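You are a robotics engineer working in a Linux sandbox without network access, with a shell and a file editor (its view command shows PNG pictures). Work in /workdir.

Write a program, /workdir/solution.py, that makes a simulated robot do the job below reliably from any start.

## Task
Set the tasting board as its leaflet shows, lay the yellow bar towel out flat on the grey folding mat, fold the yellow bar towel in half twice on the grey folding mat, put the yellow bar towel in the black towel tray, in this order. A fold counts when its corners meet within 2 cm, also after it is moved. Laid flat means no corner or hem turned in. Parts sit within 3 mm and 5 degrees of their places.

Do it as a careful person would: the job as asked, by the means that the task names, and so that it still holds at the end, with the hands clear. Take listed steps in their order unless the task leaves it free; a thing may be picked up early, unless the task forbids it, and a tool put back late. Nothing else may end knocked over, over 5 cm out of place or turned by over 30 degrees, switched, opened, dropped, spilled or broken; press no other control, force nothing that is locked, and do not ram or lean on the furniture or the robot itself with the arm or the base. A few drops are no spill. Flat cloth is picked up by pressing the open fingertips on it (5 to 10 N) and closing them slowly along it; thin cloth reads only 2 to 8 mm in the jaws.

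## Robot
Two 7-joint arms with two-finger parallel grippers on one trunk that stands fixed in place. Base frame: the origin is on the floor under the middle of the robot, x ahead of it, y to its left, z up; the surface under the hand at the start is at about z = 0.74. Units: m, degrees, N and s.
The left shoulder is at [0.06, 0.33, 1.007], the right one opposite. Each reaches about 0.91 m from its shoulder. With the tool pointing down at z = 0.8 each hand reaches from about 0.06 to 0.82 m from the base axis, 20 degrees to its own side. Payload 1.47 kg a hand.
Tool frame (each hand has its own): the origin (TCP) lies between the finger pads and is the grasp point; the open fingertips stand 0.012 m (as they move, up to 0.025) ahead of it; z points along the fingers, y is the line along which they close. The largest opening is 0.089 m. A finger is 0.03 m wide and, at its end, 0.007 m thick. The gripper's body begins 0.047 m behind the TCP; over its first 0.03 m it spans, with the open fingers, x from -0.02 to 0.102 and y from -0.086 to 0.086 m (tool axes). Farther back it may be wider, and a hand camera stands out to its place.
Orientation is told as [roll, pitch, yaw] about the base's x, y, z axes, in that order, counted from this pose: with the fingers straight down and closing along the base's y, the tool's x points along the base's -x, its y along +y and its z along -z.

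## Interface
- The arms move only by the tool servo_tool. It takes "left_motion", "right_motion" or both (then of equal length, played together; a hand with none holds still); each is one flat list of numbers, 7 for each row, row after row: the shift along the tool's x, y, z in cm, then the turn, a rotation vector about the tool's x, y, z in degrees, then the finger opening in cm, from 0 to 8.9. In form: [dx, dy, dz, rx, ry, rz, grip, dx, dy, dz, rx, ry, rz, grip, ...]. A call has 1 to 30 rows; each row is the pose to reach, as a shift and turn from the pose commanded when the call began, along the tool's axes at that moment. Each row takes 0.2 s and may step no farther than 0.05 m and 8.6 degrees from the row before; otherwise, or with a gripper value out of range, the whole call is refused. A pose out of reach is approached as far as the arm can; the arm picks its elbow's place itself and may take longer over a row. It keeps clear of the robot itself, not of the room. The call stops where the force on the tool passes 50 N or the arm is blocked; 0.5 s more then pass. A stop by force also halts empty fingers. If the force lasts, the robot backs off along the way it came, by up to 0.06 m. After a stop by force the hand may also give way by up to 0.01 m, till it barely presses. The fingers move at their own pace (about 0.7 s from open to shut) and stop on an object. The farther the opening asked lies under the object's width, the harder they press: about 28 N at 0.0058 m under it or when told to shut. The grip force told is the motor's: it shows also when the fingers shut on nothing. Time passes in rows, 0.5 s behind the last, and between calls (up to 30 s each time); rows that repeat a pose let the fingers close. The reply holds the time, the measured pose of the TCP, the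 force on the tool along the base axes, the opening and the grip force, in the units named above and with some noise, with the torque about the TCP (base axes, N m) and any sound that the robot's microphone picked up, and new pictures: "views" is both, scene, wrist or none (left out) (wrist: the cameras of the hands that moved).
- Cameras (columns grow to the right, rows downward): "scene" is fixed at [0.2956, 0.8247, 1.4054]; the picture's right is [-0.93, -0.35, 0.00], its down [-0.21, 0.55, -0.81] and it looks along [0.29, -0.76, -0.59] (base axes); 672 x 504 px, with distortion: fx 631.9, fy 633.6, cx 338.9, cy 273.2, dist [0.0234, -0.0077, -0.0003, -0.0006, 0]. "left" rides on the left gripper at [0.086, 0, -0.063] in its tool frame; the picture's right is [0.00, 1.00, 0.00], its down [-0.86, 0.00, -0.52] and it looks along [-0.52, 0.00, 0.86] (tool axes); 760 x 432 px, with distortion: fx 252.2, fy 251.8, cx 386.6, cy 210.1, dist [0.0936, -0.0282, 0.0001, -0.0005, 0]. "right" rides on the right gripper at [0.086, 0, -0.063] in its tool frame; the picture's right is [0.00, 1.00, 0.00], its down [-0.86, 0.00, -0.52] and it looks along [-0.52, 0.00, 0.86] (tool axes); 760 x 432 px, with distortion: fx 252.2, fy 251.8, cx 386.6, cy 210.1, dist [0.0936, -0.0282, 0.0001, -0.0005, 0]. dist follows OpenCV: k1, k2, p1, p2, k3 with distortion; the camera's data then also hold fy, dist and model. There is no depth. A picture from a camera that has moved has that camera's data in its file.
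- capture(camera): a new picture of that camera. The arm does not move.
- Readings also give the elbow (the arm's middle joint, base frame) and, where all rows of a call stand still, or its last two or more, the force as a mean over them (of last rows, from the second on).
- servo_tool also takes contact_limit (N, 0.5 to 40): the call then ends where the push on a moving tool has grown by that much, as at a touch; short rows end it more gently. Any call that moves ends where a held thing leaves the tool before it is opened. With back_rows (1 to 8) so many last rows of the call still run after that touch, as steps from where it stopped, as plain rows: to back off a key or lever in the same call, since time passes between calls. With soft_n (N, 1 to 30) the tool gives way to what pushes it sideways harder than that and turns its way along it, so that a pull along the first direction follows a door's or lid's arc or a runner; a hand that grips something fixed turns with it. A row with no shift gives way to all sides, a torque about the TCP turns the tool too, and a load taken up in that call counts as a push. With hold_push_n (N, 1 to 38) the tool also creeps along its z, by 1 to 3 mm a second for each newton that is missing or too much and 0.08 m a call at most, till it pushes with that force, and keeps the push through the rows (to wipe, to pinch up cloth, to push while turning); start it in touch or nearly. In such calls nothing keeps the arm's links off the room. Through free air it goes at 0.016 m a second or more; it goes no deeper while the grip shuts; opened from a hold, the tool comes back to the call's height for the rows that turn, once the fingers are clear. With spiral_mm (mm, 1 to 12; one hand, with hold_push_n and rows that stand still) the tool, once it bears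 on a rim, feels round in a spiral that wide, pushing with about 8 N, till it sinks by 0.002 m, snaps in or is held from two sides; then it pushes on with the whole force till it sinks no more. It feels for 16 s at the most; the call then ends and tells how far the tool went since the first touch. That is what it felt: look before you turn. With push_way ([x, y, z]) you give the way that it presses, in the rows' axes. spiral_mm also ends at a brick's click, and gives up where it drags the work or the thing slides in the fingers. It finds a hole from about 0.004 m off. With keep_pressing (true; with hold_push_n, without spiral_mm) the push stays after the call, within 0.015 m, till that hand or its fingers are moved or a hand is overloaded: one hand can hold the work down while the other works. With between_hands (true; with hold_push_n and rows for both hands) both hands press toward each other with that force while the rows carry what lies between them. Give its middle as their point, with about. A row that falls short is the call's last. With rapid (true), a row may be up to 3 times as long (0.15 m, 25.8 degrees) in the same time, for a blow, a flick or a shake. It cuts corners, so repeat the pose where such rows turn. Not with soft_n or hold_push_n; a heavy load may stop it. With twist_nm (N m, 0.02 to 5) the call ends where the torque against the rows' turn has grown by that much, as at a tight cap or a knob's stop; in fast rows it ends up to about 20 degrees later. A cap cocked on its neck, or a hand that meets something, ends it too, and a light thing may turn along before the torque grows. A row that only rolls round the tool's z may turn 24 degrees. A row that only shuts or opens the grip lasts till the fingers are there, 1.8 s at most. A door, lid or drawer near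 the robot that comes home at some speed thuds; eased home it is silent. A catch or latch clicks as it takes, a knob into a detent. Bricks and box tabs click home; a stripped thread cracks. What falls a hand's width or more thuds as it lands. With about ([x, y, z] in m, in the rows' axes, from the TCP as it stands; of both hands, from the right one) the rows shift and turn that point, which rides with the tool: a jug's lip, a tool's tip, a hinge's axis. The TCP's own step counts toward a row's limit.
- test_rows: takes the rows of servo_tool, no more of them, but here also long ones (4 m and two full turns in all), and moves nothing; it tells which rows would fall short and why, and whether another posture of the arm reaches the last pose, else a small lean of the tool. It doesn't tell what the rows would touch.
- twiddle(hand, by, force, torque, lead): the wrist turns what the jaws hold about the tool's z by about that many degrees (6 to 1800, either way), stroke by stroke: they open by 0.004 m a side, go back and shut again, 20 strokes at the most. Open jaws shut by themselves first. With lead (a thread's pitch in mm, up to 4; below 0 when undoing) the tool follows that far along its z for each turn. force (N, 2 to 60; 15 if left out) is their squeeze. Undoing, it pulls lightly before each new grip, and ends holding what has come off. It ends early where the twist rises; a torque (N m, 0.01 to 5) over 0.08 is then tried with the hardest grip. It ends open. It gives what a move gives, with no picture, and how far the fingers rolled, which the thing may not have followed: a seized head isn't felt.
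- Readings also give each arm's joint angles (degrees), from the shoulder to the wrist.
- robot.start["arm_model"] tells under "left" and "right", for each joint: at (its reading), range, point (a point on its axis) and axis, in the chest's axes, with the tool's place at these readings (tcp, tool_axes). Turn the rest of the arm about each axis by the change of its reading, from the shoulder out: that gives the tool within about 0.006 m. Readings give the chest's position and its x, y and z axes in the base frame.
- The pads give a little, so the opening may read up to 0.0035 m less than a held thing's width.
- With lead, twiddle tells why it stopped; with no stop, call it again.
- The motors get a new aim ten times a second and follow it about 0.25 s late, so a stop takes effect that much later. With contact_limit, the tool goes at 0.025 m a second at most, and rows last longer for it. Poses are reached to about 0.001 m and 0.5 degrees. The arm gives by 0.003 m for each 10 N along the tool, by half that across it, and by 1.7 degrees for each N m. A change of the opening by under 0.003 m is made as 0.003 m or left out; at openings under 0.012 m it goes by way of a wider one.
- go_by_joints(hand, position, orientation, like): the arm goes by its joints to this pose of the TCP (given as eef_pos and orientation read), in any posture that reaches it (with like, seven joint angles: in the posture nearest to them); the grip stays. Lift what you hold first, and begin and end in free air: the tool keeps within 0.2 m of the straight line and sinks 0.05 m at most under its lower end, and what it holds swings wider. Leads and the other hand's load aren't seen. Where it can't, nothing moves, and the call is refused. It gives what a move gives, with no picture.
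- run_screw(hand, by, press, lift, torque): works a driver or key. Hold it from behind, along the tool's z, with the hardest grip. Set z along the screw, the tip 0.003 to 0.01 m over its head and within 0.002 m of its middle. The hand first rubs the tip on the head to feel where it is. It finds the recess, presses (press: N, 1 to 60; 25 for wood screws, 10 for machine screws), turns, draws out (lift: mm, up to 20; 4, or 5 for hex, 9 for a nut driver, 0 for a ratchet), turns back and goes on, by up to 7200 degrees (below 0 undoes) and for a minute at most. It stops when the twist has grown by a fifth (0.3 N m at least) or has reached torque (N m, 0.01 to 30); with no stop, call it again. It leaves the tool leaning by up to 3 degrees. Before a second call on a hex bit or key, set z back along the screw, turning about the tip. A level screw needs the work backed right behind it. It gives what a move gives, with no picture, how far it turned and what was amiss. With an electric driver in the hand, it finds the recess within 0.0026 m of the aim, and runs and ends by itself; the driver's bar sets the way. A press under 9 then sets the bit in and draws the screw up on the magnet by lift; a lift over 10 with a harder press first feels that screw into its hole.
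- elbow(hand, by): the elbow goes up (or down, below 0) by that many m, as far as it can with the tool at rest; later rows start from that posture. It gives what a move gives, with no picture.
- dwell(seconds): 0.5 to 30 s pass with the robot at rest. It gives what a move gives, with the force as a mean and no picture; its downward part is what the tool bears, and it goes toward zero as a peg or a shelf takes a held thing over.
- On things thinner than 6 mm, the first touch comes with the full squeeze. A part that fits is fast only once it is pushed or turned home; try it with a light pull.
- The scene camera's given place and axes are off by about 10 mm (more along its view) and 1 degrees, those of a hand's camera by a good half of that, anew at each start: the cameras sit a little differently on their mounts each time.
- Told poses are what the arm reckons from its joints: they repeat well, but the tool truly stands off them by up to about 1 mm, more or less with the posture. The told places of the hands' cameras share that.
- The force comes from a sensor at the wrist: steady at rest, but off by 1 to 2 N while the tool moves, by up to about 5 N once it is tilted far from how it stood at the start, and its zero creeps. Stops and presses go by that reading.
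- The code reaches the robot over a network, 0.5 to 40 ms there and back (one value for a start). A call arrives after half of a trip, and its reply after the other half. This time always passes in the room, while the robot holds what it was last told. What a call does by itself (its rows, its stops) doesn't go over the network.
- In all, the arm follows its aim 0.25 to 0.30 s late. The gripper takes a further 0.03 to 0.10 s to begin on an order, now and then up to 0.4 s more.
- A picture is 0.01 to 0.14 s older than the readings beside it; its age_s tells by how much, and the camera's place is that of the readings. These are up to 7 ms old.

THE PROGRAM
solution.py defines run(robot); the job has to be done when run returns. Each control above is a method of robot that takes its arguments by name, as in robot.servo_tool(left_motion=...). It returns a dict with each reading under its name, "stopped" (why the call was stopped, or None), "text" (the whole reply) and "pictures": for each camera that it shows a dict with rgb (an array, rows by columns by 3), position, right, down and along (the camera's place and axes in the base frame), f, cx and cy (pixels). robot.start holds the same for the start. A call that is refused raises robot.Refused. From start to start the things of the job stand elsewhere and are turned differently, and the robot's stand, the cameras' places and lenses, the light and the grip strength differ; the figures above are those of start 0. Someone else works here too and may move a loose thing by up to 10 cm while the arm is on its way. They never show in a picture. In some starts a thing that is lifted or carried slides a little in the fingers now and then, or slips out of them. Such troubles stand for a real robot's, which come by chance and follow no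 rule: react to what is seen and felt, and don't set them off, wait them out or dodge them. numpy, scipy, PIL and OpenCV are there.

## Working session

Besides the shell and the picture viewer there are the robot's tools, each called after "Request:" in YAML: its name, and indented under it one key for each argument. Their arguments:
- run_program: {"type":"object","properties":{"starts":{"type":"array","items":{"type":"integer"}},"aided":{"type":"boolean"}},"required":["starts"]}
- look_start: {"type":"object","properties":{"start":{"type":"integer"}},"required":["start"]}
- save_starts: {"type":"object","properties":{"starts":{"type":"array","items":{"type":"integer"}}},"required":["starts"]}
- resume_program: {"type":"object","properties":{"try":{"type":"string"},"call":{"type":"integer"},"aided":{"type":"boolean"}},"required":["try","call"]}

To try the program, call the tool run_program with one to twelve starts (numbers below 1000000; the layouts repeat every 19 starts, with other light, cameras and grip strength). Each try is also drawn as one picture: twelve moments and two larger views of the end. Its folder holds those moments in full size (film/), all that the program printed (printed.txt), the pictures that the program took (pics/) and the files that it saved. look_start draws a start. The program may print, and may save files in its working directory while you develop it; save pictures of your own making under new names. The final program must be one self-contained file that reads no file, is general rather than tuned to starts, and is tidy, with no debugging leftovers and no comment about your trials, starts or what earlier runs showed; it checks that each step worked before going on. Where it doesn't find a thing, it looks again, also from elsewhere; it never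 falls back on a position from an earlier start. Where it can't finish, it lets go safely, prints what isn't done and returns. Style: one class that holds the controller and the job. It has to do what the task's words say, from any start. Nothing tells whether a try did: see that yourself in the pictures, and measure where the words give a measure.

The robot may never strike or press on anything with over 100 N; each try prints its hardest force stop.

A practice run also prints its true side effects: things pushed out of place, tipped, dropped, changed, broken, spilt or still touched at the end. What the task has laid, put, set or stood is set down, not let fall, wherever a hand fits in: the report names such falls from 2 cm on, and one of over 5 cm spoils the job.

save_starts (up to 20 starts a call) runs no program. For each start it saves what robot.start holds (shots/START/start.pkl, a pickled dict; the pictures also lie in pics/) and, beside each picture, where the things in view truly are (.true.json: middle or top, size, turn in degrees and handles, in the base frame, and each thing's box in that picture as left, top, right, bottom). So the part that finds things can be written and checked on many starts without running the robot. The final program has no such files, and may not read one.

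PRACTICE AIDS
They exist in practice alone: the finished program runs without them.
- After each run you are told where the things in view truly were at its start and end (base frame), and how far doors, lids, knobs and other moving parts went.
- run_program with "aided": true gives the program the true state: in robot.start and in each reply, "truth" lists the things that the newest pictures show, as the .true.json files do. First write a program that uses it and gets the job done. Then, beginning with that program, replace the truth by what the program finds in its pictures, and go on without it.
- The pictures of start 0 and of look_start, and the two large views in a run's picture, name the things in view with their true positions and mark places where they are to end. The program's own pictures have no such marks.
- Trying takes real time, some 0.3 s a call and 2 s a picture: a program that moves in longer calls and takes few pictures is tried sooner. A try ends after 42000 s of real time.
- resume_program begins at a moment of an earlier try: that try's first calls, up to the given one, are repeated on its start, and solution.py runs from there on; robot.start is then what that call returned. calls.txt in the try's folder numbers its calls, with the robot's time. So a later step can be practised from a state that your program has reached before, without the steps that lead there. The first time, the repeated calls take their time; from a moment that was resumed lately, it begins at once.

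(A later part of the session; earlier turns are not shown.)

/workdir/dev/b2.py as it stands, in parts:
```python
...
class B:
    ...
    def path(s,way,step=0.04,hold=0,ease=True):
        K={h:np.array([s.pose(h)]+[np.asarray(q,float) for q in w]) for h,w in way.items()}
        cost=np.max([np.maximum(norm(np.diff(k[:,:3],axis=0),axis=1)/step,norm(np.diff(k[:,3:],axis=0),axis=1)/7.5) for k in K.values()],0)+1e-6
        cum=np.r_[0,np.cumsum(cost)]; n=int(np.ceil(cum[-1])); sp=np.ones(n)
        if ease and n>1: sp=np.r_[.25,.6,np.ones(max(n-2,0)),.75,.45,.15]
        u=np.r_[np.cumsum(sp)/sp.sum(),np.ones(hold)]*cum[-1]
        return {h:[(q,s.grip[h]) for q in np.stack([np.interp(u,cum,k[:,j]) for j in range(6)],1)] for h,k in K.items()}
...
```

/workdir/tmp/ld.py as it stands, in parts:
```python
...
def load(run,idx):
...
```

```bash
cd /workdir; cat src/50_cloth.py src/60_towel.py src/90_run.py
```

```text
    # ------------------------------------------------------------------ seeing the towel

    def chart(self, view, height=0.003):
        """The towel as a view shows it, seen from above: maps of cloth, stripe and what is shown, and its outline."""
        def blur(image, size):
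            return cv2.GaussianBlur(image.astype(np.float32), (0, 0), size / CELL)

        things = self.others() + [({'solids': [block(0.13, 0.055, 0, 0.024)]}, self.board)]
        shown = self.level(view, view['free'] & ~self.shadow(view, things, 0), TOWEL_AREA, height, CELL) > 0.99
        red, green, blue = cv2.split(self.level(view, view['image'], TOWEL_AREA, height, CELL))
        tint = blur((1.8 * green - 0.8 * red - blue) / (red + green + 20), 0.001) * (red > 0.9 * green) * shown
        yellow = ramp(tint / np.maximum(ndimage.maximum_filter(blur(tint, 0.003), 21), 0.11), 0.25, 0.75)
        core = ndimage.binary_opening(yellow > 0.9, iterations=2)
        near = blur(core, 0.008)
        light = np.minimum(*(colour * near / (blur(colour * core, 0.008) + 1e-3) for colour in (red, green)))
        stripe = ramp(light, 0.8, 0.96) * (1 - yellow) * (near > 0.03) * shown
        labels, count = ndimage.label(ndimage.binary_closing(yellow + stripe > 0.5, iterations=2))
        inside = ndimage.binary_erosion(labels, iterations=3) & (stripe > 0.8)
        sizes = np.minimum(*(ndimage.sum(part, labels, range(1, count + 1)) * CELL ** 2 for part in (core, 6 * inside)))
        if not count or sizes.max() < 0.002:
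            return None
        cloth = ndimage.binary_fill_holes(labels == sizes.argmax() + 1)
        rim, clear = cloth & ~ndimage.binary_erosion(cloth), ndimage.binary_erosion(shown, iterations=2)
        return {'cloth': cloth, 'stripe': np.float32(stripe * cloth), 'area': cloth.sum() * CELL ** 2,
                'rim': self.places(rim), 'free rim': self.places(rim & clear), 'middle': self.places(cloth).mean(0),
                'whole': clear[rim].mean() > 0.97}

    @staticmethod
    def places(mask):
        return np.argwhere(mask) * CELL + np.array(TOWEL_AREA)[:, 0]

    def read(self, chart, layer, points):
        return self.sample(chart[layer], ((points - np.array(TOWEL_AREA)[:, 0]) / CELL)[..., ::-1])

    def corners(self, chart):
        """The towel's own corners that lie open, told from folds by how the stripes end; the surest first.

        Each has its tip, the headings of its long and short hem, and a score.
        """
        def mean(layer, start, end, offsets):
            return np.max([self.read(chart, layer, ends[:, None] + np.linspace((start, v), (end, v), 7) @ axes).mean(1)
                           for v in offsets], 0)

        stripe = cv2.GaussianBlur(chart['stripe'], (0, 0), 1.5)
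        slope = (cv2.Sobel(stripe, -1, 0, 1) + 1j * cv2.Sobel(stripe, -1, 1, 0)) ** 2
        grain = np.degrees(np.angle(-ndimage.gaussian_filter(slope, 4)))[stripe > 0.7] / 2
        longs = np.tile(np.r_[grain, grain + 180], 2)
        shorts = longs + np.repeat((90, -90), len(longs) // 2)
        axes = np.stack([unit(longs).T, unit(shorts).T], 1)
        ends = np.tile(self.places(stripe > 0.7), (4, 1)) - 0.022 * axes[:, 0]
        if not len(ends):
            return []
        scores = np.prod([ramp(mean(layer, *lines), wrong, right) for layer, wrong, right, *lines in CORNER], 0)
        beyond = mean('cloth', -0.016, -0.008, [0, 0.02]), mean('cloth', 0.005, 0.05, [-0.032])
        scores *= 1 - 0.7 * abs(beyond[0] - beyond[1])
        corners = []
        while scores.max() > 0.2:
            i = scores.argmax()
            near = norm(ends - ends[i], axis=1) < 0.03
            tip = ends[near & (scores > 0.8 * scores[i]) & ((axes * axes[i]).sum((1, 2)) > 1.8)].mean(0) - 0.0145 * axes[i, 1]
            on_top = min(beyond[0][i], beyond[1][i]) > 0.5
            corners.append({'tip': tip if on_top else self.tip(chart, tip, (longs[i] + shorts[i]) / 2, 0.025),
                            'long': longs[i], 'short': shorts[i], 'score': scores[i], 'on top': on_top})
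            scores[near] = 0
        return corners

    @staticmethod
    def tip(chart, near, inward, radius):
        """The point of the outline near a place that stands out farthest against a heading."""
        rim = chart['rim'][norm(chart['rim'] - near, axis=1) < radius]
        if not len(rim):
            return near
        depth = rim @ unit(inward)
        return rim[depth < depth.min() + 0.002].mean(0) - 0.002 * unit(inward)

    @staticmethod
    def edge(chart, near, inward):
        """Where the outline crosses a heading within 3 cm of a place."""
        depth, aside = ((chart['free rim'] - near) @ unit(way) for way in (inward, inward + 90))
        depth = depth[(abs(depth) < 0.03) & (abs(aside) < 0.015)]
        if len(depth) < 4:
            raise Mishap('the towel is not where it was')
        return near + (np.median(depth) - CELL / 2) * unit(inward)

    def end(self, chart, corner, inset):
        """The point of the short edge at a corner that lies that far from the long hem."""
        along = 0.03 * unit(corner['long'])
        hem = self.edge(chart, corner['tip'] + along, corner['short'])
        return self.edge(chart, hem - along + inset * unit(corner['short']), corner['long'])

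    def peak(self, chart, inward):
        """The outline's foremost point against a heading, as a corner, with how much blunter than square it is."""
        tip = self.tip(chart, chart['middle'], inward, 1)
        blunt = np.ptp(chart['rim'][(chart['rim'] - tip) @ unit(inward) < 0.01] @ unit(inward + 90)) / 2 - 0.01
        return {'tip': tip, 'long': inward + 45, 'short': inward - 45, 'blunt': blunt,
                'score': ramp(blunt, 0.06, 0), 'on top': False}

    def quad(self, chart):
        """The four corners of the outline: near left, far left, far right, near right."""
        turn = wrap(cv2.minAreaRect(chart['rim'].astype(np.float32))[2], 90)
        corners = [self.peak(chart, turn + inward) for inward in (-45, -135, 135, 45)]
        for i, corner in enumerate(corners):
            sides = sorted((corners[k]['tip'] - corner['tip'] for k in (i - 1, i - 3)), key=norm)
            corner.update(short=heading(sides[0]), long=heading(sides[1]), score=max(corner['score'], 0.6))
        return corners

    def likely_corners(self, chart):
        """The corners that show as such, and the points of the outline, which may be corners that are rolled up."""
        if min(abs(self.misfit(chart, *sides)).max() for sides in ((BREADTH, LENGTH), (LENGTH, BREADTH))) < 0.05:
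            return self.quad(chart)
        corners = [{**corner, 'score': corner['score'] ** (4 if corner['on top'] else 0.6)} for corner in self.corners(chart)]
        corners = [corner for corner in corners if corner['score'] > 0.66]
        for peak in sorted((self.peak(chart, inward) for inward in range(0, 360, 10)), key=lambda peak: peak['blunt']):
            if all(norm(peak['tip'] - corner['tip']) > 0.05 for corner in corners):
                known = any(norm(peak['tip'] - tip) < 0.045 for tip in self.laid_corners)
                peak['score'] *= 0.9 if known else 0.4
                corners += [peak, {**peak, 'long': peak['short'], 'short': peak['long']}]
        return corners

    def misfit(self, chart, breadth, length):
        """How far the outline's sides and area are from those of a rectangle that lies across the robot's front."""
        tips = np.array([corner['tip'] for corner in self.quad(chart)])
        sides = norm(tips - np.roll(tips, -1, 0), axis=1)
        bulge = (chart['area'] - cv2.contourArea(tips.astype(np.float32))) / length
        return np.r_[sides - (breadth, length, breadth, length), bulge]

    def see_close(self, hand, height=0.003):
        """Chart what the hand's camera shows of the towel."""
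        chart = self.chart(self.look(hand), height)
        if chart is None:
            raise Mishap('the towel is not where it was')
        return chart

    def look_down(self, hand, xy, height=1.1):
        """A view from above of a place, with the other hand out of the way."""
        offset = xy - (0.1, 0) - SHOULDER[hand]
        over = aim(SHOULDER[hand] + offset * min(1, 0.68 / norm(offset)), height, 180 * SIDE[hand], (25, 0))
        self.travel({**REST, hand: over}, grip=OPEN)
        return self.look(hand)

    def see_towel(self, near, height=0.003):
        """Chart the whole towel. It is looked for near a place first, then all over the table."""
        for place in (near, *(self.mat[:2, 3] + shift for shift in ((0.2, 0), (0, 0), (0.15, -0.25), (0.15, 0.3)))):
            for _ in range(3):
                chart = self.chart(self.look_down(RIGHT if place[1] < 0.1 else LEFT, place), height)
                if chart is None:
                    break
                if chart['whole'] or norm(chart['middle'] - place) < 0.03:
                    return chart
                place = chart['middle']
        raise RuntimeError('cannot find the towel')

    def see_tray(self, views):
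        pose = self.find_flat(views, TRAY, 0.3)
        self.tray = self.tray if pose is None else pose
        return pose is not None

    def calibrate_right(self):
        """Fit the right hand's camera to the board and the mat, as the left one has found them."""
        views = []
        for *shift, yaw, lean in ((0.1, 0.06, -90, 0), (0.08, -0.05, -180, 20), (0.12, 0.14, -180, 25), (0.1, -0.08, -270, 0)):
            self.travel({**REST, RIGHT: aim(self.mat[:2, 3] + shift, 1.07, yaw, (lean, 0))}, grip=OPEN)
            views.append(self.look(RIGHT))
        lines = [carry(pose, line) for shape, pose in ((BOARD, self.board), (MAT, self.mat)) for line in shape['lines']]
        self.calibrate(views, {'solids': [], 'step': 0.006, 'lines': lines}, np.eye(4), np.zeros(6))

    # ------------------------------------------------------------------ handling cloth

    def holds(self, hand):
        return self.grip[hand] == 0 and self.width(hand) > 0.0008

    def clear_way(self, hand):
        self.travel({other: REST[other] for other in HANDS if other != hand})

    def hover(self, spots, width, clear=0.93):
        """Bring hands over their (place, yaw), at a height for a close look."""
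        if not self.travel({hand: aim(xy, 0.86, yaw) for hand, (xy, yaw) in spots.items()}, clear, width):
            raise Mishap('a hand does not reach the towel')

    def touch_down(self, spots, width):
        """Set the fingertips of each hand on the cloth at its (place, yaw)."""
        def fingers(hand, up):
            return aim(spots[hand][0], TABLE + tip_length(width) + up, spots[hand][1])

        self.move({hand: [fingers(hand, 0.06), fingers(hand, 0.025)] for hand in spots}, grip=width)
        for hand in spots:
            if norm(self.pose(hand)[:2] - spots[hand][0]) > 0.005 or not self.feel(hand, fingers(hand, -0.01), 2):
                raise Mishap('a hand does not reach the towel')

    def work_fingers(self, outward, widths, **options):
        """Take the fingers through some openings. Toward a hand's heading, only the finger on that side moves."""
        self.play({hand: [(self.shifted(hand, (0, 0) if way is None else (width - widths[0]) / 2 * unit(way)), width)
                          for width in widths] for hand, way in outward.items()}, **options)

    def gather(self, spots, span, force, outward=None):
        """Press the open fingertips on the cloth and close them slowly along it."""
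        self.touch_down(spots, span)
        self.work_fingers(dict.fromkeys(spots, outward), (span, *np.linspace(span, 0.013, int(span / 0.007)), 0, 0, 0),
                          hold_push_n=force)
        self.move({hand: [self.shifted(hand, up=0.008)] for hand in spots}, rest=1)
        self.note('gather', [round(self.width(hand) * 1000, 1) for hand in spots])
        return min(map(self.width, spots))

    def pinch(self, hand, edge, inward, yaw, depth, force):
        """Pin the cloth with one fingertip, that deep inside an edge, and sweep the edge up to it with the other."""
        span = depth + 0.01
        return self.gather({hand: (edge + (depth - span / 2) * unit(inward), yaw)}, span, force, inward + 180)

    def release(self, outward, span=0.05):
        """Open toward each hand's heading, so that the pinched cloth springs flat, and rise."""
        self.work_fingers(outward, (0, *np.linspace(0.013, span, 4), span, span))
        self.move({hand: [self.shifted(hand, up=0.08)] for hand in outward}, pace=0.02)

    def sweep(self, ways, **options):
        """Move hands that hold the towel. If one loses it they go on; False once neither has it."""
        for _ in range(3):
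            if self.move(ways, **options) or not any(map(self.holds, ways)):
                break
            lead = next(iter(ways))
            last = np.argmin([norm(pose[:3] - self.told[lead][:3]) for pose in ways[lead]])
            ways = {hand: way[min(last + 1, len(way) - 1):] for hand, way in ways.items()}
        return any(map(self.holds, ways))

    def let_go(self):
        """Set down whatever the hands hold, and draw them back."""
        for hand in HANDS:
            if self.holds(hand) or (self.held and hand == LEFT):
                self.go(hand, aim(self.told[hand], max(min(self.told[hand][2], 0.87), 0.78), self.told[hand][3]), pace=0.02)
                self.feel(hand, aim(self.told[hand], 0.76, self.told[hand][3]), 2)
                self.go(hand, grip=0.06, rest=4)
        self.held = None
        self.travel(REST)

    # ------------------------------------------------------------------ laying the towel out

    def board_end(self):
        """How far to the right the board reaches."""
        return carry(self.board, rectangle(0.1275, 0.0525, 0))[:, 1].min()

    def towel_place(self):
        """The middle of the open towel's place on the mat, clear of the board."""
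        x, y = self.mat[:2, 3]
        return vec(x, np.clip(self.board_end() - 0.235, y - 0.038, y))

    def make_room(self):
        """Nudge the board to the left, by less than 5 cm, if it covers the towel's place on the mat."""
        shift = min(self.mat[1, 3] + 0.225 - self.board_end(), 0.044)
        if shift < 0.03:
            return
        way = 90 + wrap(heading(self.board[:2, 0]) - 90, 180)
        end = self.board[:2, 3] - 0.1275 * unit(way)

        def fingers(past, z):
            return aim(end + (past - 0.02) * unit(way), z, way, 20 * unit(way))

        self.travel({**REST, LEFT: fingers(-0.03, 0.88)}, grip=0.06)
        if self.fit_board([self.look(LEFT)], slide=4):
            end = self.board[:2, 3] - 0.1275 * unit(way)
            self.go(LEFT, fingers(-0.015, TABLE + 0.0285), pace=0.02)
            self.feel(LEFT, fingers(shift, TABLE + 0.0285), 15)
            self.go(LEFT, fingers(-0.015, 0.79), fingers(-0.015, 0.9))
        self.set_board()

    def has_room(self, hand, xy, spare=0.0):
        """Whether the hand can pinch at this place, clear of the tray and the board."""
< truncated lines 267-325 >
...ir[second]['tip']
        away = unit(heading(line))
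        self.clear_way(first)
        self.take_corner(first, pair[first], plan['yaws'][first][0])
        taken = self.shifted(first)
        if norm(line) < 0.25:
            self.go(first, aim(taken[:2] + 0.02 * away, 0.78, taken[3], -30 * away))
        else:
            self.go(first, self.shifted(first, plan['draw'], 0.015), pace=0.015)
        try:
            self.take_corner(second, {**pair[second], 'tip': pair[second]['tip'] + plan['draw']},
                             plan['yaws'][second][0], 0.03 + 0.7 * norm(plan['draw']))
        except Mishap:
            self.travel({second: REST[second]})
            self.go(first, taken, pace=0.015)
            self.release({first: diagonal(pair[first]) + 180})
            raise

    def tauten(self, hang, gap):
        """Draw the hands apart till the hem between them pulls. Returns the gap at which it is just slack."""
        def pull():
            return (self.reading['right_force'][1] - self.reading['left_force'][1]) / 2

        slack = pull()
        while gap < LENGTH + 0.03 and all(map(self.holds, HANDS)) and pull() - slack < 0.7:
            gap += 0.006
            self.move({hand: [hang(hand, gap)] for hand in HANDS}, rest=2)
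        self.note('taut', gap, pull() - slack)
        return gap - 0.002 - 0.002 * np.clip(pull() - slack, 0, 4)

    def spread(self, yaws, hem):
        """Lift the towel by what the hands hold till it hangs free, and draw it down flat toward the robot."""
        def station(hand, gap, share):
            """A hand's pose on the slope, from 1 at its top to 0 at its end."""
            x, y = self.towel_place()
            if hem == 'long':
                drop, lean, end = 0.255, 28, (x - 0.11, y)
            else:
                drop, lean, end = 0.38, 60, (max(0.28, x - 0.15), min(y + 0.05, -0.13))
            back, up, lean = (np.interp(share, (0, 0.1, 0.8, 0.95, 1), values) for values in (
                (0, 0.03, drop - 0.025, drop + 0.06, drop + 0.06), (0.008, 0.025, drop - 0.035, drop + 0.01, drop + 0.03),
                (0, 0, 0.9 * lean, lean, lean)))
            inward = 12 * (hem == 'short') * min(1, 5 * up)
            return aim(vec(*end) + (back, SIDE[hand] * gap / 2), 0.766 + up, yaws[hand], (lean, -SIDE[hand] * inward))

        def lift(hand, share, rise):
            start, end = self.told[hand], station(hand, gap, 1)
            pose = start + (end - start) * (share, share, rise, share, rise, share)
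            if len(yaws) == 2:
                line = self.told[LEFT][:2] - self.told[RIGHT][:2]
                turned = unit(heading(line) + share * wrap(90 - heading(line))) * (norm(line) + share * (gap - norm(line)))
                pose[:2] += SIDE[hand] / 2 * (turned - (1 - share) * line - share * vec(0, gap))
            return pose

        gap = 0.2 if hem == 'short' else min(norm(self.told[LEFT][:2] - self.told[RIGHT][:2]), 0.35)
        course = (0, 0.2), (0.15, 0.65), (0.4, 0.85), (0.7, 0.95), (1, 1)
        if not self.sweep({hand: [lift(hand, *knot) for knot in course] for hand in yaws}, pace=0.03, rest=4):
            return
        if all(map(self.holds, HANDS)):
            gap = self.tauten(lambda hand, gap: station(hand, gap, 1), gap)
            hem = 'long' if gap > 0.32 else 'short'
        if self.sweep({hand: [station(hand, gap, share) for share in (1, 0.95, 0.8, 0.1, 0)] for hand in yaws}, pace=0.03):
            self.release({hand: 135 * SIDE[hand] for hand in yaws if self.holds(hand)})

    def inside(self, chart, hand):
        """The places well inside the outline that a hand can work at; any in its reach if none is clear of things."""
        depth = ndimage.distance_transform_edt(chart['cloth']) * CELL
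        places = self.places(depth > min(0.035, 0.7 * depth.max()))[::10]
        places = places[norm(places - SHOULDER[hand], axis=1) < REACH]
        roomy = [self.has_room(hand, place) for place in places]
        return places[roomy] if any(roomy) else places

    def shove(self, chart, hand, tip):
        """Press the open fingertips on the towel, and slide it as it lies till a corner is in the hand's reach."""
        way = heading(SHOULDER[hand] - tip)
        shift = (norm(SHOULDER[hand] - tip) - REACH + 0.015) * unit(way)
        xy = min(self.inside(chart, hand), key=lambda place: norm(place - tip - 0.06 * unit(way)), default=None)
        if xy is None:
            return self.fetch(chart)
        spot = {hand: (xy, easy_yaw(hand, xy) + wrap(way - easy_yaw(hand, xy), 180))}
        self.clear_way(hand)
        self.hover(spot, 0.06)
        self.touch_down(spot, 0.06)
        self.play(self.steps({hand: [self.told[hand], self.shifted(hand, shift)]}, pace=0.008), hold_push_n=6)
        self.go(hand, self.shifted(hand, up=0.08), pace=0.02)
        self.laid_corners = [corner + shift for corner in self.laid_corners]

    def fetch(self, chart):
        """Pick the towel up anywhere with one hand, and draw it out on the mat."""
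        hand = LEFT if chart['middle'][1] > 0 else RIGHT
        places = self.inside(chart, hand)
        if not len(places):
            raise RuntimeError('the towel is out of reach')
        spot = {hand: (places[self.dice.integers(len(places))], 225 * SIDE[hand])}
        self.clear_way(hand)
        self.hover(spot, 0.05)
        self.gather(spot, 0.05, 6)
        self.spread({hand: 225 * SIDE[hand]}, 'short')

    def stroke(self, corner):
        """Stroke a curled corner outward with shut fingers, and press it down."""
        def fingers(depth, up):
            return aim(corner['tip'] + depth * unit(inward), TABLE + tip_length(0) + up, yaw)

        inward = diagonal(corner)
        hand = LEFT if corner['tip'][1] > self.mat[1, 3] else RIGHT
        yaw = easy_yaw(hand, corner['tip']) + wrap(inward + 90 - easy_yaw(hand, corner['tip']), 180)
        self.travel({**REST, hand: fingers(0.045, 0.06)}, grip=0)
        self.go(hand, fingers(0.045, 0.006), pace=0.02)
        self.go(hand, fingers(0.002, 0.006), pace=0.006)
        self.feel(hand, fingers(0.002, -0.01), 5)
        self.go(hand, self.shifted(hand, up=0.06), pace=0.02)

    def lies_open(self, chart, slack):
        """Whether the whole towel lies along the mat and on it."""
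        tips = np.array([(*corner['tip'], TABLE) for corner in self.quad(chart)])
        beyond = abs(carry(np.linalg.inv(self.mat), tips)[:, :2]) - (0.17, 0.245)
        return abs(self.misfit(chart, BREADTH, LENGTH)).max() < slack and beyond.max() < 0.012

    def open_further(self, chart, chance):
        """Take one step toward the open towel; chance is how much the choice of corners is left to the dice."""
        corners = self.likely_corners(chart)
        self.note('corners', [(c['tip'], round(float(c['score']), 2)) for c in corners[:6]])
        pairs = [dict(zip(HANDS, two)) for two in itertools.permutations(corners, 2)]
        plans = [self.pair_plan(pair) for pair in pairs
                 if all(self.has_room(hand, corner['tip'], 0.07) for hand, corner in pair.items())]
        plan = max(plans, key=lambda plan: plan['worth'] * (1 - chance * self.dice.random()), default={'worth': 0})
        if plan['worth'] < 0.05:
            self.note('fetch')
            return self.fetch(chart)
        self.note('pair', {k: v for k, v in plan.items() if k != 'pair'}, [c['tip'] for c in plan['pair'].values()])
        if plan['short']:
            return self.shove(chart, plan['short'], plan['pair'][plan['short']]['tip'])
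        self.take_pair(plan)
        self.spread({hand: plan['yaws'][hand][1] for hand in HANDS}, plan['hem'])
        self.laid_corners = [self.told[hand][:2] for hand in HANDS if plan['pair'][hand]['score'] > 0.6]

    def lay_out(self):
        """Lay the towel out flat on the mat and return its chart."""
        strokes = 0
        for turn in itertools.count():
            chart = self.see_towel(self.towel_place() + (0.12, 0.03))
            curled = [corner for corner in self.quad(chart) if corner['blunt'] > 0.0035]
            self.note('flat?', 'blunt', vec(*[c['blunt'] for c in self.quad(chart)]) * 1000, 'misfit', self.misfit(chart, BREADTH, LENGTH) * 1000)
            if self.lies_open(chart, 0.015) and not curled:
                return chart
            if turn == 8:
                raise RuntimeError('the towel does not lie flat')
            try:
                if self.lies_open(chart, 0.035) and curled and strokes < 2:
                    strokes += 1
                    for corner in curled:
                        self.stroke(corner)
                else:
                    strokes = 0
                    self.open_further(chart, 0.8 * ramp(turn, 3, 8))
            except Mishap as error:
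                self.note('mishap', error)
                self.let_go()

    # ------------------------------------------------------------------ folding and stowing

    def fold_lengthwise(self, chart):
        """Lift the towel's long middle line at both ends, and draw the hanging halves down together."""
        def station(hand, back, up):
            return aim(self.towel_place() + (back, SIDE[hand] * gap / 2), 0.766 + up, 90 * SIDE[hand])

        corners = self.quad(chart)
        ends = {LEFT: corners[:2], RIGHT: corners[2:]}
        middles = {hand: (one['tip'] + other['tip']) / 2 for hand, (one, other) in ends.items()}
        way = heading(middles[LEFT] - middles[RIGHT])

        def spots():
            return {hand: (middles[hand] - 0.022 * SIDE[hand] * unit(way), way - 90 + 90 * SIDE[hand]) for hand in HANDS}

        self.hover(spots(), OPEN)
        for hand in HANDS:
            close = self.see_close(hand)
            middles[hand] = np.mean([self.end(close, corner, BREADTH / 2) for corner in ends[hand]], 0)
        self.note('middles', middles)
        if self.gather(spots(), 0.05, 6) < 0.0016:
            self.release(dict.fromkeys(HANDS))
            raise Mishap('the middle of the towel is missed')
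        gap = norm(self.told[LEFT][:2] - self.told[RIGHT][:2])
        self.sweep({hand: [self.shifted(hand, up=0.12), station(hand, 0.11, 0.146)] for hand in HANDS}, pace=0.02, rest=3)
        slope = (0.1, 0.136), (0, 0.09), (-0.085, 0.03), (-0.11, 0.005)
        self.sweep({hand: [station(hand, *knot) for knot in slope] for hand in HANDS}, pace=0.02, rest=1)
        self.release(dict.fromkeys(HANDS), 0.03)

    def take_end(self, hand, corner, depth, force, least, height=0.006, inset=0.055):
        """Pinch all layers of the folded towel at the short edge beside its hems' corner."""
        inward = corner['long']
        yaw = 180 * SIDE[hand] + wrap(inward + 90, 180)
        self.clear_way(hand)
        for more in (0, 0.005):
            self.hover({hand: (corner['tip'] + inset * unit(corner['short']) + 0.02 * unit(inward), yaw)}, depth + 0.01)
            edge = self.end(self.see_close(hand, height), corner, inset)
            self.note('end', edge)
            if self.pinch(hand, edge, inward, yaw, depth + more, force) > least:
                return depth + more
            self.feel(hand, self.shifted(hand, up=-0.02), 2.5)
            self.release({hand: inward + 180}, depth)
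        raise Mishap('not all layers of the towel are caught')

    def fold_across(self, chart):
        """With the right hand, turn the right end of the halved towel over onto the left one."""
        def over(edge):
            return aim(edge - 0.006 * unit(goal['short']) + (depth + 0.009) * unit(goal['long']), 0.782, goal['long'] - 90)

        _, goal, corner, _ = self.quad(chart)
        depth = self.take_end(RIGHT, corner, 0.048, 7, 0.003)
        start, end = self.told[RIGHT], over(goal['tip'] + 0.055 * unit(goal['short']))
        arch = (0.04, 0.02), (0.35, 0.1), (0.5, 0.112), (0.65, 0.1), (0.93, 0.03), (1, 0.004)
        if not self.sweep({RIGHT: [start + share * (end - start) + (0, 0, up, 0, 0, 0) for share, up in arch]}, pace=0.02):
            raise Mishap('the towel has slipped out')
        edge = self.end(self.see_close(RIGHT, 0.005), goal, 0.055)
        self.note('landing', edge, (over(edge) - end)[:2] * 1000)
        self.go(RIGHT, over(edge), pace=0.005)
        self.feel(RIGHT, self.shifted(RIGHT, up=-0.03), 2.5)
        self.release({RIGHT: goal['long'] + 180})

    def stow(self, chart):
        """Take the folded towel by its hems, carry it around the board and draw it down into the tray."""
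        def station(past, up):
            way = 90 + wrap(heading(self.tray[:2, 1]) - 90, 180)
            return reaching(aim(self.tray[:2, 3] + past * unit(way), 0.766 + up, way + 90))

        def reaching(pose):
            way = pose[:2] - SHOULDER[LEFT]
            lean = np.clip(260 * (norm(way) - REACH + 0.015 + 0.25 * max(pose[2] - 0.9, 0)), 0, 40)
            return aim(pose, pose[2], pose[3], lean * unit(heading(way)))

        corner = self.quad(chart)[1]
        self.see_tray([self.look_down(LEFT, self.tray[:2, 3])])
        drop = LENGTH / 2 - self.take_end(LEFT, corner, 0.06, 8, 0.0062)
        back = unit(corner['long'])
        around = aim((self.board[0, 3] + 0.12, self.board_end() - 0.03), 0.88 + drop, 180)
        self.sweep({LEFT: [self.shifted(LEFT, 0.02 * back, 0.06), self.shifted(LEFT, 0.03 * back, drop + 0.04),
                           self.shifted(LEFT, 0.03 * back, drop + 0.11), reaching(around), station(-0.18, drop + 0.06)]},
                   pace=0.02, rest=3)
        self.note('tray seen', self.see_tray([self.look(LEFT)]), self.tray[:2, 3])
        slope = (-0.18, drop + 0.05), (-0.14, drop + 0.02), (-0.06, drop - 0.03), (0.02, 0.04), (0.045, 0.018)
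        if not self.sweep({LEFT: [station(*knot) for knot in slope]}, pace=0.02, rest=1):
            raise Mishap('the towel has slipped out')
        self.release({LEFT: self.told[LEFT][3] - 90}, 0.06)

    def prepare(self):
        self.make_room()
        for shift in (0, 0.1, -0.1):
            if self.see_tray([self.look_down(LEFT, self.mat[:2, 3] + (0.25, 0.45 + shift))]):
                break
        self.calibrate_right()

    def do_towel(self):
        chart = self.lay_out()
        self.fold_lengthwise(chart)
        chart = self.see_towel(self.towel_place() - (0.06, 0), 0.006)
        self.note('FOLD1', self.misfit(chart, BREADTH / 2, LENGTH) * 1000)
        self.fold_across(chart)
        chart = self.see_towel(chart['middle'] + (0, 0.1), 0.01)
        self.note('FOLD2', self.misfit(chart, BREADTH / 2, LENGTH / 2) * 1000)
        self.stow(chart)
        chart = self.chart(self.look_down(LEFT, self.tray[:2, 3], 1.0), 0.014)
        self.note('TRAY', self.misfit(chart, BREADTH / 2, LENGTH / 2) * 1000)
        self.travel(REST)
    def run(self):
        try:
            self.travel({RIGHT: REST[RIGHT]})
            self.set_board()
            self.prepare()
            self.do_towel()
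        except RuntimeError as error:
            print('Not done:', error)


def run(robot):
    Job(robot).run()
```

```bash
cd /workdir; ls shots | tr '\n' ' '; python - <<'E'
import json,glob,os
seen={}
for d in sorted(glob.glob('shots/*'),key=lambda d:int(os.path.basename(d)) if os.path.basename(d).isdigit() else 1e9):
    s=os.path.basename(d)
    if not s.isdigit() or int(s)%19 in seen: continue
    th={}
    for f in glob.glob(d+'/**/*.true.json',recursive=True):
        t=json.load(open(f)); t=t if isinstance(t,list) else t.get('things',t)
        for x in t: th[x['name']]=x
    seen[int(s)%19]=th
print([k for k in seen[0]])
for k in seen[0]:
    if 'board' in k or 'shirt' in k: print(seen[0][k])
for l in sorted(seen):
    th=seen[l]; g=lambda n:[v for k,v in th.items() if n in k][0]
    def p(n):
        try: v=g(n)
        except IndexError: return None
        c=v.get('middle',v.get('top',v.get('position'))); return [round(c[0],2),round(c[1],2)],round(v.get('turn',v.get('turn_deg',0)) or 0)
    print(l,p('folding mat'),p('tasting board'),p('shirt'))
E
```

```text
0 1 10 11 12 13 14 15 16 17 18 2 3 4 5 6 7 8 9 ['tasting board', 'orange tasting cup', 'orange name sign', 'green tasting cup', 'green name sign', 'purple tasting cup', 'purple name sign', 'cocoa shaker', 'yellow bar towel', 'grey folding mat', 'black towel tray inside', 'black towel tray']
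{'name': 'tasting board', 'centre': [0.52, 0.165, 0.752], 'size': [0.255, 0.105, 0.024], 'yaw': -94.0, 'tilt': 0, 'foot_top_z': [0.74, 0.764], 'box': [275, 154, 441, 225]}Traceback (most recent call last):
  File "<stdin>", line 20, in <module>
  File "<stdin>", line 19, in p
TypeError: 'NoneType' object is not subscriptable
```

```bash
cd /workdir; cat tmp/tag.py tmp/pics.py; grep -n "def \|Class" dev/dbg.py; cat runs/070*/log.txt | cut -c1-220
```

```text
"tag.py out cols scale crop n tag,tag : pictures with these tags of the newest n runs"
import sys,glob,re,subprocess
a=sys.argv; args=[]
runs=sorted(glob.glob('/workdir/runs/[0-9]*'))[-int(a[5]):] if a[5].isdigit() else sum([sorted(glob.glob('/workdir/runs/'+p)) for p in a[5].split(',')],[])
for d in runs:
    ix=[m.group(1) for m in re.finditer(r'^#(\d+) (\w+)',open(d+'/log.txt').read(),re.M) if m.group(2) in a[6].split(',')]
    if ix: args.append(d.split('/')[-1]+':'+','.join(ix))
subprocess.run(['python','/workdir/tmp/pics.py',*a[1:5],*args])
import sys,glob,pickle,cv2,numpy as np
# pics.py out cols scale crop|- dir:idx,idx ...
out,cols,sc,crop=sys.argv[1],int(sys.argv[2]),float(sys.argv[3]),sys.argv[4]; ims=[]
for a in sys.argv[5:]:
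    d,ix=a.split(':')
    for i in ix.split(','):
        n,kw,o=pickle.load(open(glob.glob('/workdir/runs/%s/rec/%04d*'%(d,int(i)))[0],'rb')); im=o['pictures'][kw['camera']]['rgb'][:,:,::-1]
        if crop!='-': c=list(map(int,crop.split(','))); im=im[c[1]:c[3],c[0]:c[2]]
        im=cv2.resize(im,None,fx=sc,fy=sc,interpolation=cv2.INTER_CUBIC if sc>1 else cv2.INTER_AREA); cv2.putText(im,d.split('t')[-1]+' #'+i,(4,16),0,.5,(0,0,255),1); ims.append(im)
H=max(i.shape[0] for i in ims);W=max(i.shape[1] for i in ims); o=np.zeros(((len(ims)+cols-1)//cols*H,cols*W,3),np.uint8)
for k,i in enumerate(ims): o[k//cols*H:k//cols*H+i.shape[0],k%cols*W:k%cols*W+i.shape[1]]=i
cv2.imwrite(out,o)
4:def log(*a):
7:    def __init__(s,r):
10:    def save(s,name,kw,out):
14:    def __getattr__(s,name):
15:        def f(**kw):
29:def launch(robot,step=None):
37:def trial(robot,text):
39:    def step(j,g):
#2 look right [[474,-416,744],[478,-413,753],[476,-7,752],[477,-5,742]] top 758 open 0.51 d 10 10 411 406 409 408
quad [array([349.,   7.]), array([480.,  -6.]), array([ 482., -415.]), array([ 347., -409.])]
#3 !! ['left hand out of reach, approached as far as the arm can: row 21 (row 21: the arm is stretched; short by 0.017 m and 1.0 degrees)']
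#6 !! ['left hand out of reach, approached as far as the arm can: row 9 (row 9: the arm is stretched; short by 0.009 m and 0.0 degrees)']
  tip z 0.753
#16 mouth [[457,-421,743],[462,-417,753],[478,-18,752],[479,-15,742]] top 768 open 0.45 d 11 10 406 399 403 402 w 38.1 35.3
  stopped False [ 0.323  1.108 -0.1  ]
#18 under [[446,-416,744],[450,-409,751],[478,-18,752],[479,-15,742]] top 774 open 0.44 d 10 10 402 392 399 395 w 38.1 35.3
#20 shut [[451,-423,744],[436,-397,756],[478,-18,752],[479,-15,742]] top 779 open 0.45 d 32 10 408 381 405 384 w 38.1 1.9
#23 !! ['left hand out of reach, approached as far as the arm can: row 3 (row 3: the arm is stretched; short by 0.03 m and 6.0 degrees)']
#27 held [[453,-424,744],[440,-398,759],[478,-18,752],[479,-15,742]] top 779 open 0.48 d 32 10 409 381 406 385 w 75.3 1.9
#29 hang2 [[379,-502,839],[439,-445,949],[474,-170,751],[475,-164,743]] top 987 open 0.34 d 137 10 364 340 356 350 w 75.3 1.9
#31 over2 [[495,-364,763],[436,-292,807],[474,-170,751],[475,-164,743]] top 845 open 0.33 d 102 10 201 139 195 148 w 75.3 1.9
free [ 0.407 -0.167]
#33 laid2 [[529,-278,741],[434,-225,766],[474,-166,751],[475,-160,742]] top 780 open 0.33 d 111 10 129 72 125 80 w 75.3 1.9
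#37 fold2 [ 478 -205  741] [[52,-71,0],[-46,-14,30],[-4,39,10],[-3,45,1]] max 128 w 75.3 34.7
#39 look right [[530,-276,741],[432,-219,771],[474,-166,751],[475,-160,742]] top 773 open 0.33 d 117 10 128 70 123 78
#40 end [[530,-276,741],[432,-219,771],[474,-166,751],[475,-160,742]] top 773 open 0.33 d 117 10 128 70 123 78 w 88.7 88.3
```

```bash
cd /workdir; python - <<'E'
import json,glob,os
for s in range(19):
    th={}
    for f in glob.glob('shots/%d/**/*.true.json'%s,recursive=True):
        t=json.load(open(f)); t=t if isinstance(t,list) else t.get('things',t)
        for x in t: th[x['name']]=x
    def p(n):
        v=[v for k,v in th.items() if n in k]
        if not v: return None
        v=v[0]; c=v.get('centre') or v.get('top'); return [round(c[0],2),round(c[1],2)],round(v.get('yaw',0))
    print(s,p('folding mat'),p('tasting board'),p('black towel tray'))
print(th['yellow bar towel']); print(th['grey folding mat']); print(th['black towel tray inside']); print(list(th))
E
python tmp/pics.py /tmp/a.png 2 1 - 070_start327:2,37
```

```text
0 ([0.47, -0.25], 90) ([0.52, 0.17], -94) ([0.72, 0.2], 90)
1 ([0.42, -0.2], 90) ([0.49, 0.13], -95) ([0.67, 0.26], 90)
2 ([0.42, -0.2], 90) ([0.49, 0.15], -96) ([0.67, 0.26], 90)
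3 ([0.42, -0.2], 90) ([0.47, 0.23], -89) ([0.67, 0.26], 90)
4 ([0.47, -0.2], 90) ([0.55, 0.25], -91) ([0.72, 0.26], 90)
5 ([0.37, -0.15], 90) ([0.42, 0.14], -84) ([0.62, 0.3], 90)
6 ([0.47, -0.2], 90) ([0.52, 0.14], -86) ([0.72, 0.26], 90)
7 ([0.37, -0.15], 90) ([0.42, 0.28], -91) ([0.62, 0.3], 90)
8 ([0.42, -0.2], 90) ([0.47, 0.11], 91) ([0.67, 0.26], 90)
9 ([0.47, -0.1], 90) ([0.52, 0.25], -92) ([0.72, 0.35], 90)
10 ([0.42, -0.1], 90) ([0.49, 0.29], -89) ([0.67, 0.35], 90)
11 ([0.42, -0.2], 90) ([0.47, 0.19], 88) ([0.67, 0.26], 90)
12 ([0.37, -0.15], 90) ([0.42, 0.3], -92) ([0.62, 0.3], 90)
13 ([0.42, -0.15], 90) ([0.48, 0.22], -80) ([0.67, 0.3], 90)
14 ([0.42, -0.2], 90) ([0.49, 0.16], -85) ([0.67, 0.26], 90)
15 ([0.37, -0.15], 90) ([0.43, 0.11], 83) ([0.62, 0.3], 90)
16 ([0.42, -0.2], 90) ([0.49, 0.27], 92) ([0.67, 0.26], 90)
17 ([0.42, -0.2], 90) ([0.49, 0.2], -89) ([0.67, 0.26], 90)
18 ([0.42, -0.1], 90) ([0.48, 0.33], -89) ([0.67, 0.35], 90)
{'name': 'yellow bar towel', 'centre': [0.675, -0.029, 0.744], 'corners': [[0.573, 0.042, 0.747], [0.694, -0.207, 0.743], [0.809, 0.038, 0.749], [0.636, 0.16, 0.741]], 'top_z': 0.765, 'own_corners': [[0.636, 0.16, 0.741], [0.7, 0.02, 0.743], [0.691, -0.111, 0.743], [0.63, 0.093, 0.742]], 'lies_open': 0.43, 'box': [95, 223, 303, 312]}
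{'name': 'grey folding mat', 'top': [0.42, -0.1, 0.74], 'size': [0.49, 0.34], 'yaw': 90.0}
{'name': 'black towel tray inside', 'top': [0.67, 0.355, 0.744], 'size': [0.26, 0.19], 'yaw': 90.0}
['tasting board', 'orange tasting cup', 'orange name sign', 'green tasting cup', 'green name sign', 'purple tasting cup', 'purple name sign', 'cocoa shaker', 'yellow bar towel', 'grey folding mat', 'black towel tray inside', 'black towel tray']
```

View /tmp/a.png

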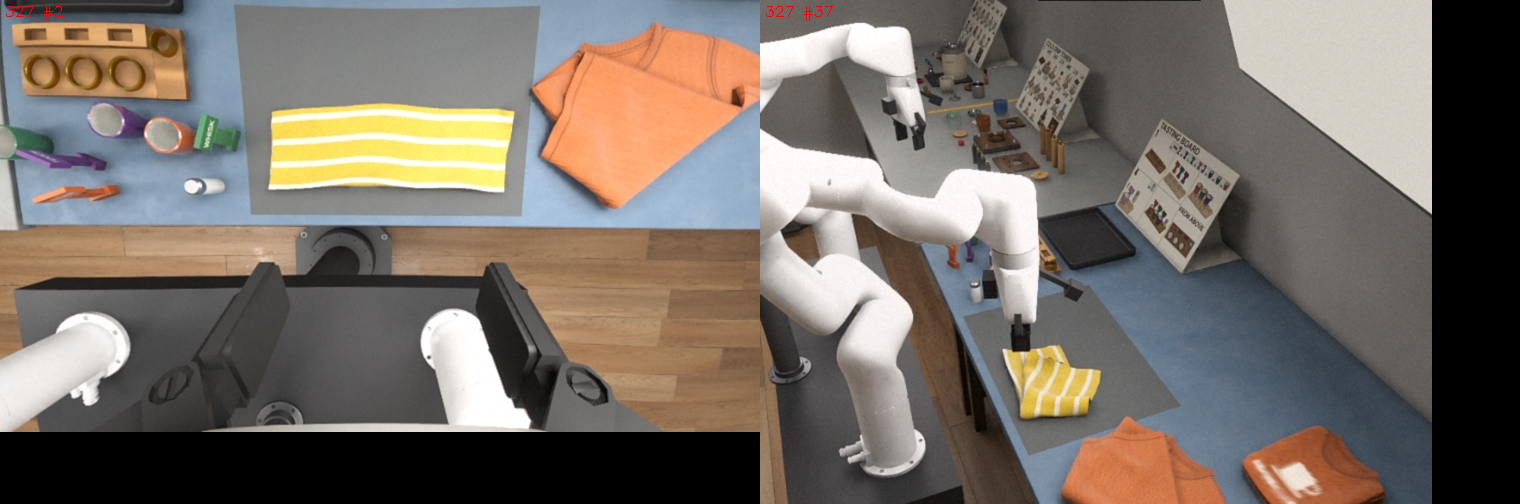

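```bash
cd /workdir; python - <<'E'
import pickle,numpy as np
s=pickle.load(open('shots/0/start.pkl','rb'))
for h in ('left','right'):
    m=s['arm_model'][h]
    print(h, type(m), list(m) if isinstance(m,dict) else len(m))
    J=m['joints'] if isinstance(m,dict) and 'joints' in m else m
    for k in J: print('  ',k if not isinstance(J,dict) else (k,J[k]))
    if isinstance(m,dict): print({k:v for k,v in m.items() if k!='joints'})
E
sed -n 1,60p dev/dbg.py
```

```text
left <class 'dict'> ['at', 'range', 'point', 'axis', 'slides', 'tcp', 'tool_axes']
   ('at', [37.47, -21.86, -15.43, 121.57, -5.68, 79.66, -155.76])
   ('range', [[-175.0, 175.0], [-116.0, 118.0], [-175.0, 175.0], [-3.0, 181.0], [-175.0, 175.0], [-95.0, 178.0], [-175.0, 175.0]])
   ('point', [[0.06, 0.33, 0.0], [0.06, 0.33, 0.0], [-0.0266, 0.3964, 0.2719], [0.0192, 0.3789, 0.2908], [0.3425, 0.2425, 0.3049], [0.3425, 0.2425, 0.3049], [0.4117, 0.2113, 0.2079]])
   ('axis', [[0.0, 0.0, -1.0], [0.6084, 0.7936, 0.0], [0.2955, -0.2265, -0.9281], [0.3905, 0.9152, -0.0991], [-0.8975, 0.4025, 0.1801], [0.4089, 0.9126, -0.0018], [0.0012, 0.0014, 1.0]])
   ('slides', [False, False, False, False, False, False, False])
   ('tcp', [0.4115, 0.2111, 0.0581])
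   ('tool_axes', [[-1.0, -0.0018, 0.0012], [-0.0018, 1.0, -0.0014], [-0.0012, -0.0014, -1.0]])
{'at': [37.47, -21.86, -15.43, 121.57, -5.68, 79.66, -155.76], 'range': [[-175.0, 175.0], [-116.0, 118.0], [-175.0, 175.0], [-3.0, 181.0], [-175.0, 175.0], [-95.0, 178.0], [-175.0, 175.0]], 'point': [[0.06, 0.33, 0.0], [0.06, 0.33, 0.0], [-0.0266, 0.3964, 0.2719], [0.0192, 0.3789, 0.2908], [0.3425, 0.2425, 0.3049], [0.3425, 0.2425, 0.3049], [0.4117, 0.2113, 0.2079]], 'axis': [[0.0, 0.0, -1.0], [0.6084, 0.7936, 0.0], [0.2955, -0.2265, -0.9281], [0.3905, 0.9152, -0.0991], [-0.8975, 0.4025, 0.1801], [0.4089, 0.9126, -0.0018], [0.0012, 0.0014, 1.0]], 'slides': [False, False, False, False, False, False, False], 'tcp': [0.4115, 0.2111, 0.0581], 'tool_axes': [[-1.0, -0.0018, 0.0012], [-0.0018, 1.0, -0.0014], [-0.0012, -0.0014, -1.0]]}
right <class 'dict'> ['at', 'range', 'point', 'axis', 'slides', 'tcp', 'tool_axes']
   ('at', [82.34, -24.76, -51.35, 125.43, -20.25, 71.77, -139.64])
   ('range', [[-175.0, 175.0], [-116.0, 118.0], [-175.0, 175.0], [-3.0, 181.0], [-175.0, 175.0], [-95.0, 178.0], [-175.0, 175.0]])
   ('point', [[0.06, -0.33, 0.0], [0.06, -0.33, 0.0], [0.0436, -0.4516, 0.2661], [0.0882, -0.4276, 0.2798], [0.3711, -0.223, 0.2416], [0.3711, -0.223, 0.2416], [0.4292, -0.174, 0.1446]])
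   ('axis', [[0.0, 0.0, 1.0], [-0.9911, 0.1334, 0.0], [-0.0559, -0.4151, 0.9081], [-0.5243, 0.7862, 0.3271], [0.7247, 0.6137, -0.3133], [-0.6467, 0.7628, -0.0017], [0.0008, -0.0016, -1.0]])
   ('slides', [False, False, False, False, False, False, False])
   ('tcp', [0.4293, -0.1743, -0.0052])
   ('tool_axes', [[-1.0, 0.0013, -0.0008], [0.0013, 1.0, -0.0016], [0.0008, -0.0016, -1.0]])
{'at': [82.34, -24.76, -51.35, 125.43, -20.25, 71.77, -139.64], 'range': [[-175.0, 175.0], [-116.0, 118.0], [-175.0, 175.0], [-3.0, 181.0], [-175.0, 175.0], [-95.0, 178.0], [-175.0, 175.0]], 'point': [[0.06, -0.33, 0.0], [0.06, -0.33, 0.0], [0.0436, -0.4516, 0.2661], [0.0882, -0.4276, 0.2798], [0.3711, -0.223, 0.2416], [0.3711, -0.223, 0.2416], [0.4292, -0.174, 0.1446]], 'axis': [[0.0, 0.0, 1.0], [-0.9911, 0.1334, 0.0], [-0.0559, -0.4151, 0.9081], [-0.5243, 0.7862, 0.3271], [0.7247, 0.6137, -0.3133], [-0.6467, 0.7628, -0.0017], [0.0008, -0.0016, -1.0]], 'slides': [False, False, False, False, False, False, False], 'tcp': [0.4293, -0.1743, -0.0052], 'tool_axes': [[-1.0, 0.0013, -0.0008], [0.0013, 1.0, -0.0016], [0.0008, -0.0016, -1.0]]}
"Records every call so that a try can be replayed offline."
import pickle, numpy as np, os, glob, traceback, time
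np.set_printoptions(precision=3,suppress=True,linewidth=220)
def log(*a):
    with open('log.txt','a') as f: print(*[round(x,3) if isinstance(x,float) else x for x in a],file=f)
class Rec:
    def __init__(s,r):
        s.r=r; s.Refused=r.Refused; s.start=r.start; s.n=0; os.makedirs('rec',exist_ok=True); s.save('start',{},r.start)
    job=None
    def save(s,name,kw,out):
        pickle.dump((name,kw,dict(out)),open('rec/%04d_%s.pkl'%(s.n,name),'wb'))
        if s.job and name=='capture': pickle.dump({k:v for k,v in s.job.__dict__.items() if k not in('robot','reading')},open('rec/state_%04d.pkl'%s.n,'wb'))
        s.n+=1
    def __getattr__(s,name):
        def f(**kw):
            out=getattr(s.r,name)(**kw); s.save(name,kw,out)
            if name=='capture':
                t=[t for t in out.get('truth') or [] if 'towel' in t['name'] and 'own_corners' in t]
                if t:
                    c=np.array(t[0]['own_corners']); d=[np.linalg.norm(c[a]-c[b]) for a,b in ((0,1),(3,2),(0,3),(1,2),(0,2),(1,3))]
                    t=[str(np.round(c*1000).astype(int).tolist()).replace(' ',''),'top',int(t[0]['top_z']*1000),'open',t[0]['lies_open'],'d',*[int(x*1000) for x in d]]
                log('#%d look'%(s.n-1),kw['camera'],*t)
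            elif name=='servo_tool':
                ex=[l for l in out['text'].split('\n') if ':' not in l or len(l)>110]
                if ex and 'as much as was asked' not in ex[0] and 'contact_limit' not in kw: log('#%d !!'%(s.n-1),str(ex)[:300])
            elif name=='test_rows' and 'short' in out['text']: log('#%d test'%(s.n-1),out['text'].replace('\n',' ')[:400])
            return out
        return f
def launch(robot,step=None):
    src=''.join(open(f).read() for f in sorted(glob.glob('/workdir/src/*.py'))); open('main.py','w').write(src)
    g={}; exec(compile(src,'main.py','exec'),g); g['Job'].note=lambda s,*a:log('  t%.0f'%s.reading['time_s'],*a); g['print']=lambda *a:(log('PRINT',*a),print(*a))
    try:
        r=Rec(robot); j=r.job=g['Job'](r)
        if step: step(j,g)
        else: j.run()
    except Exception as e: log(traceback.format_exc()); print('EXC',repr(e)[:100])
def trial(robot,text):
    "Run the text with src and dev/x.py in its namespace; j is the job."
    def step(j,g):
        g.update(j=j,log=log); exec(compile(open('/workdir/dev/x.py').read(),'x.py','exec'),g); exec(compile(text,'trial','exec'),g)
    launch(robot,step)
```

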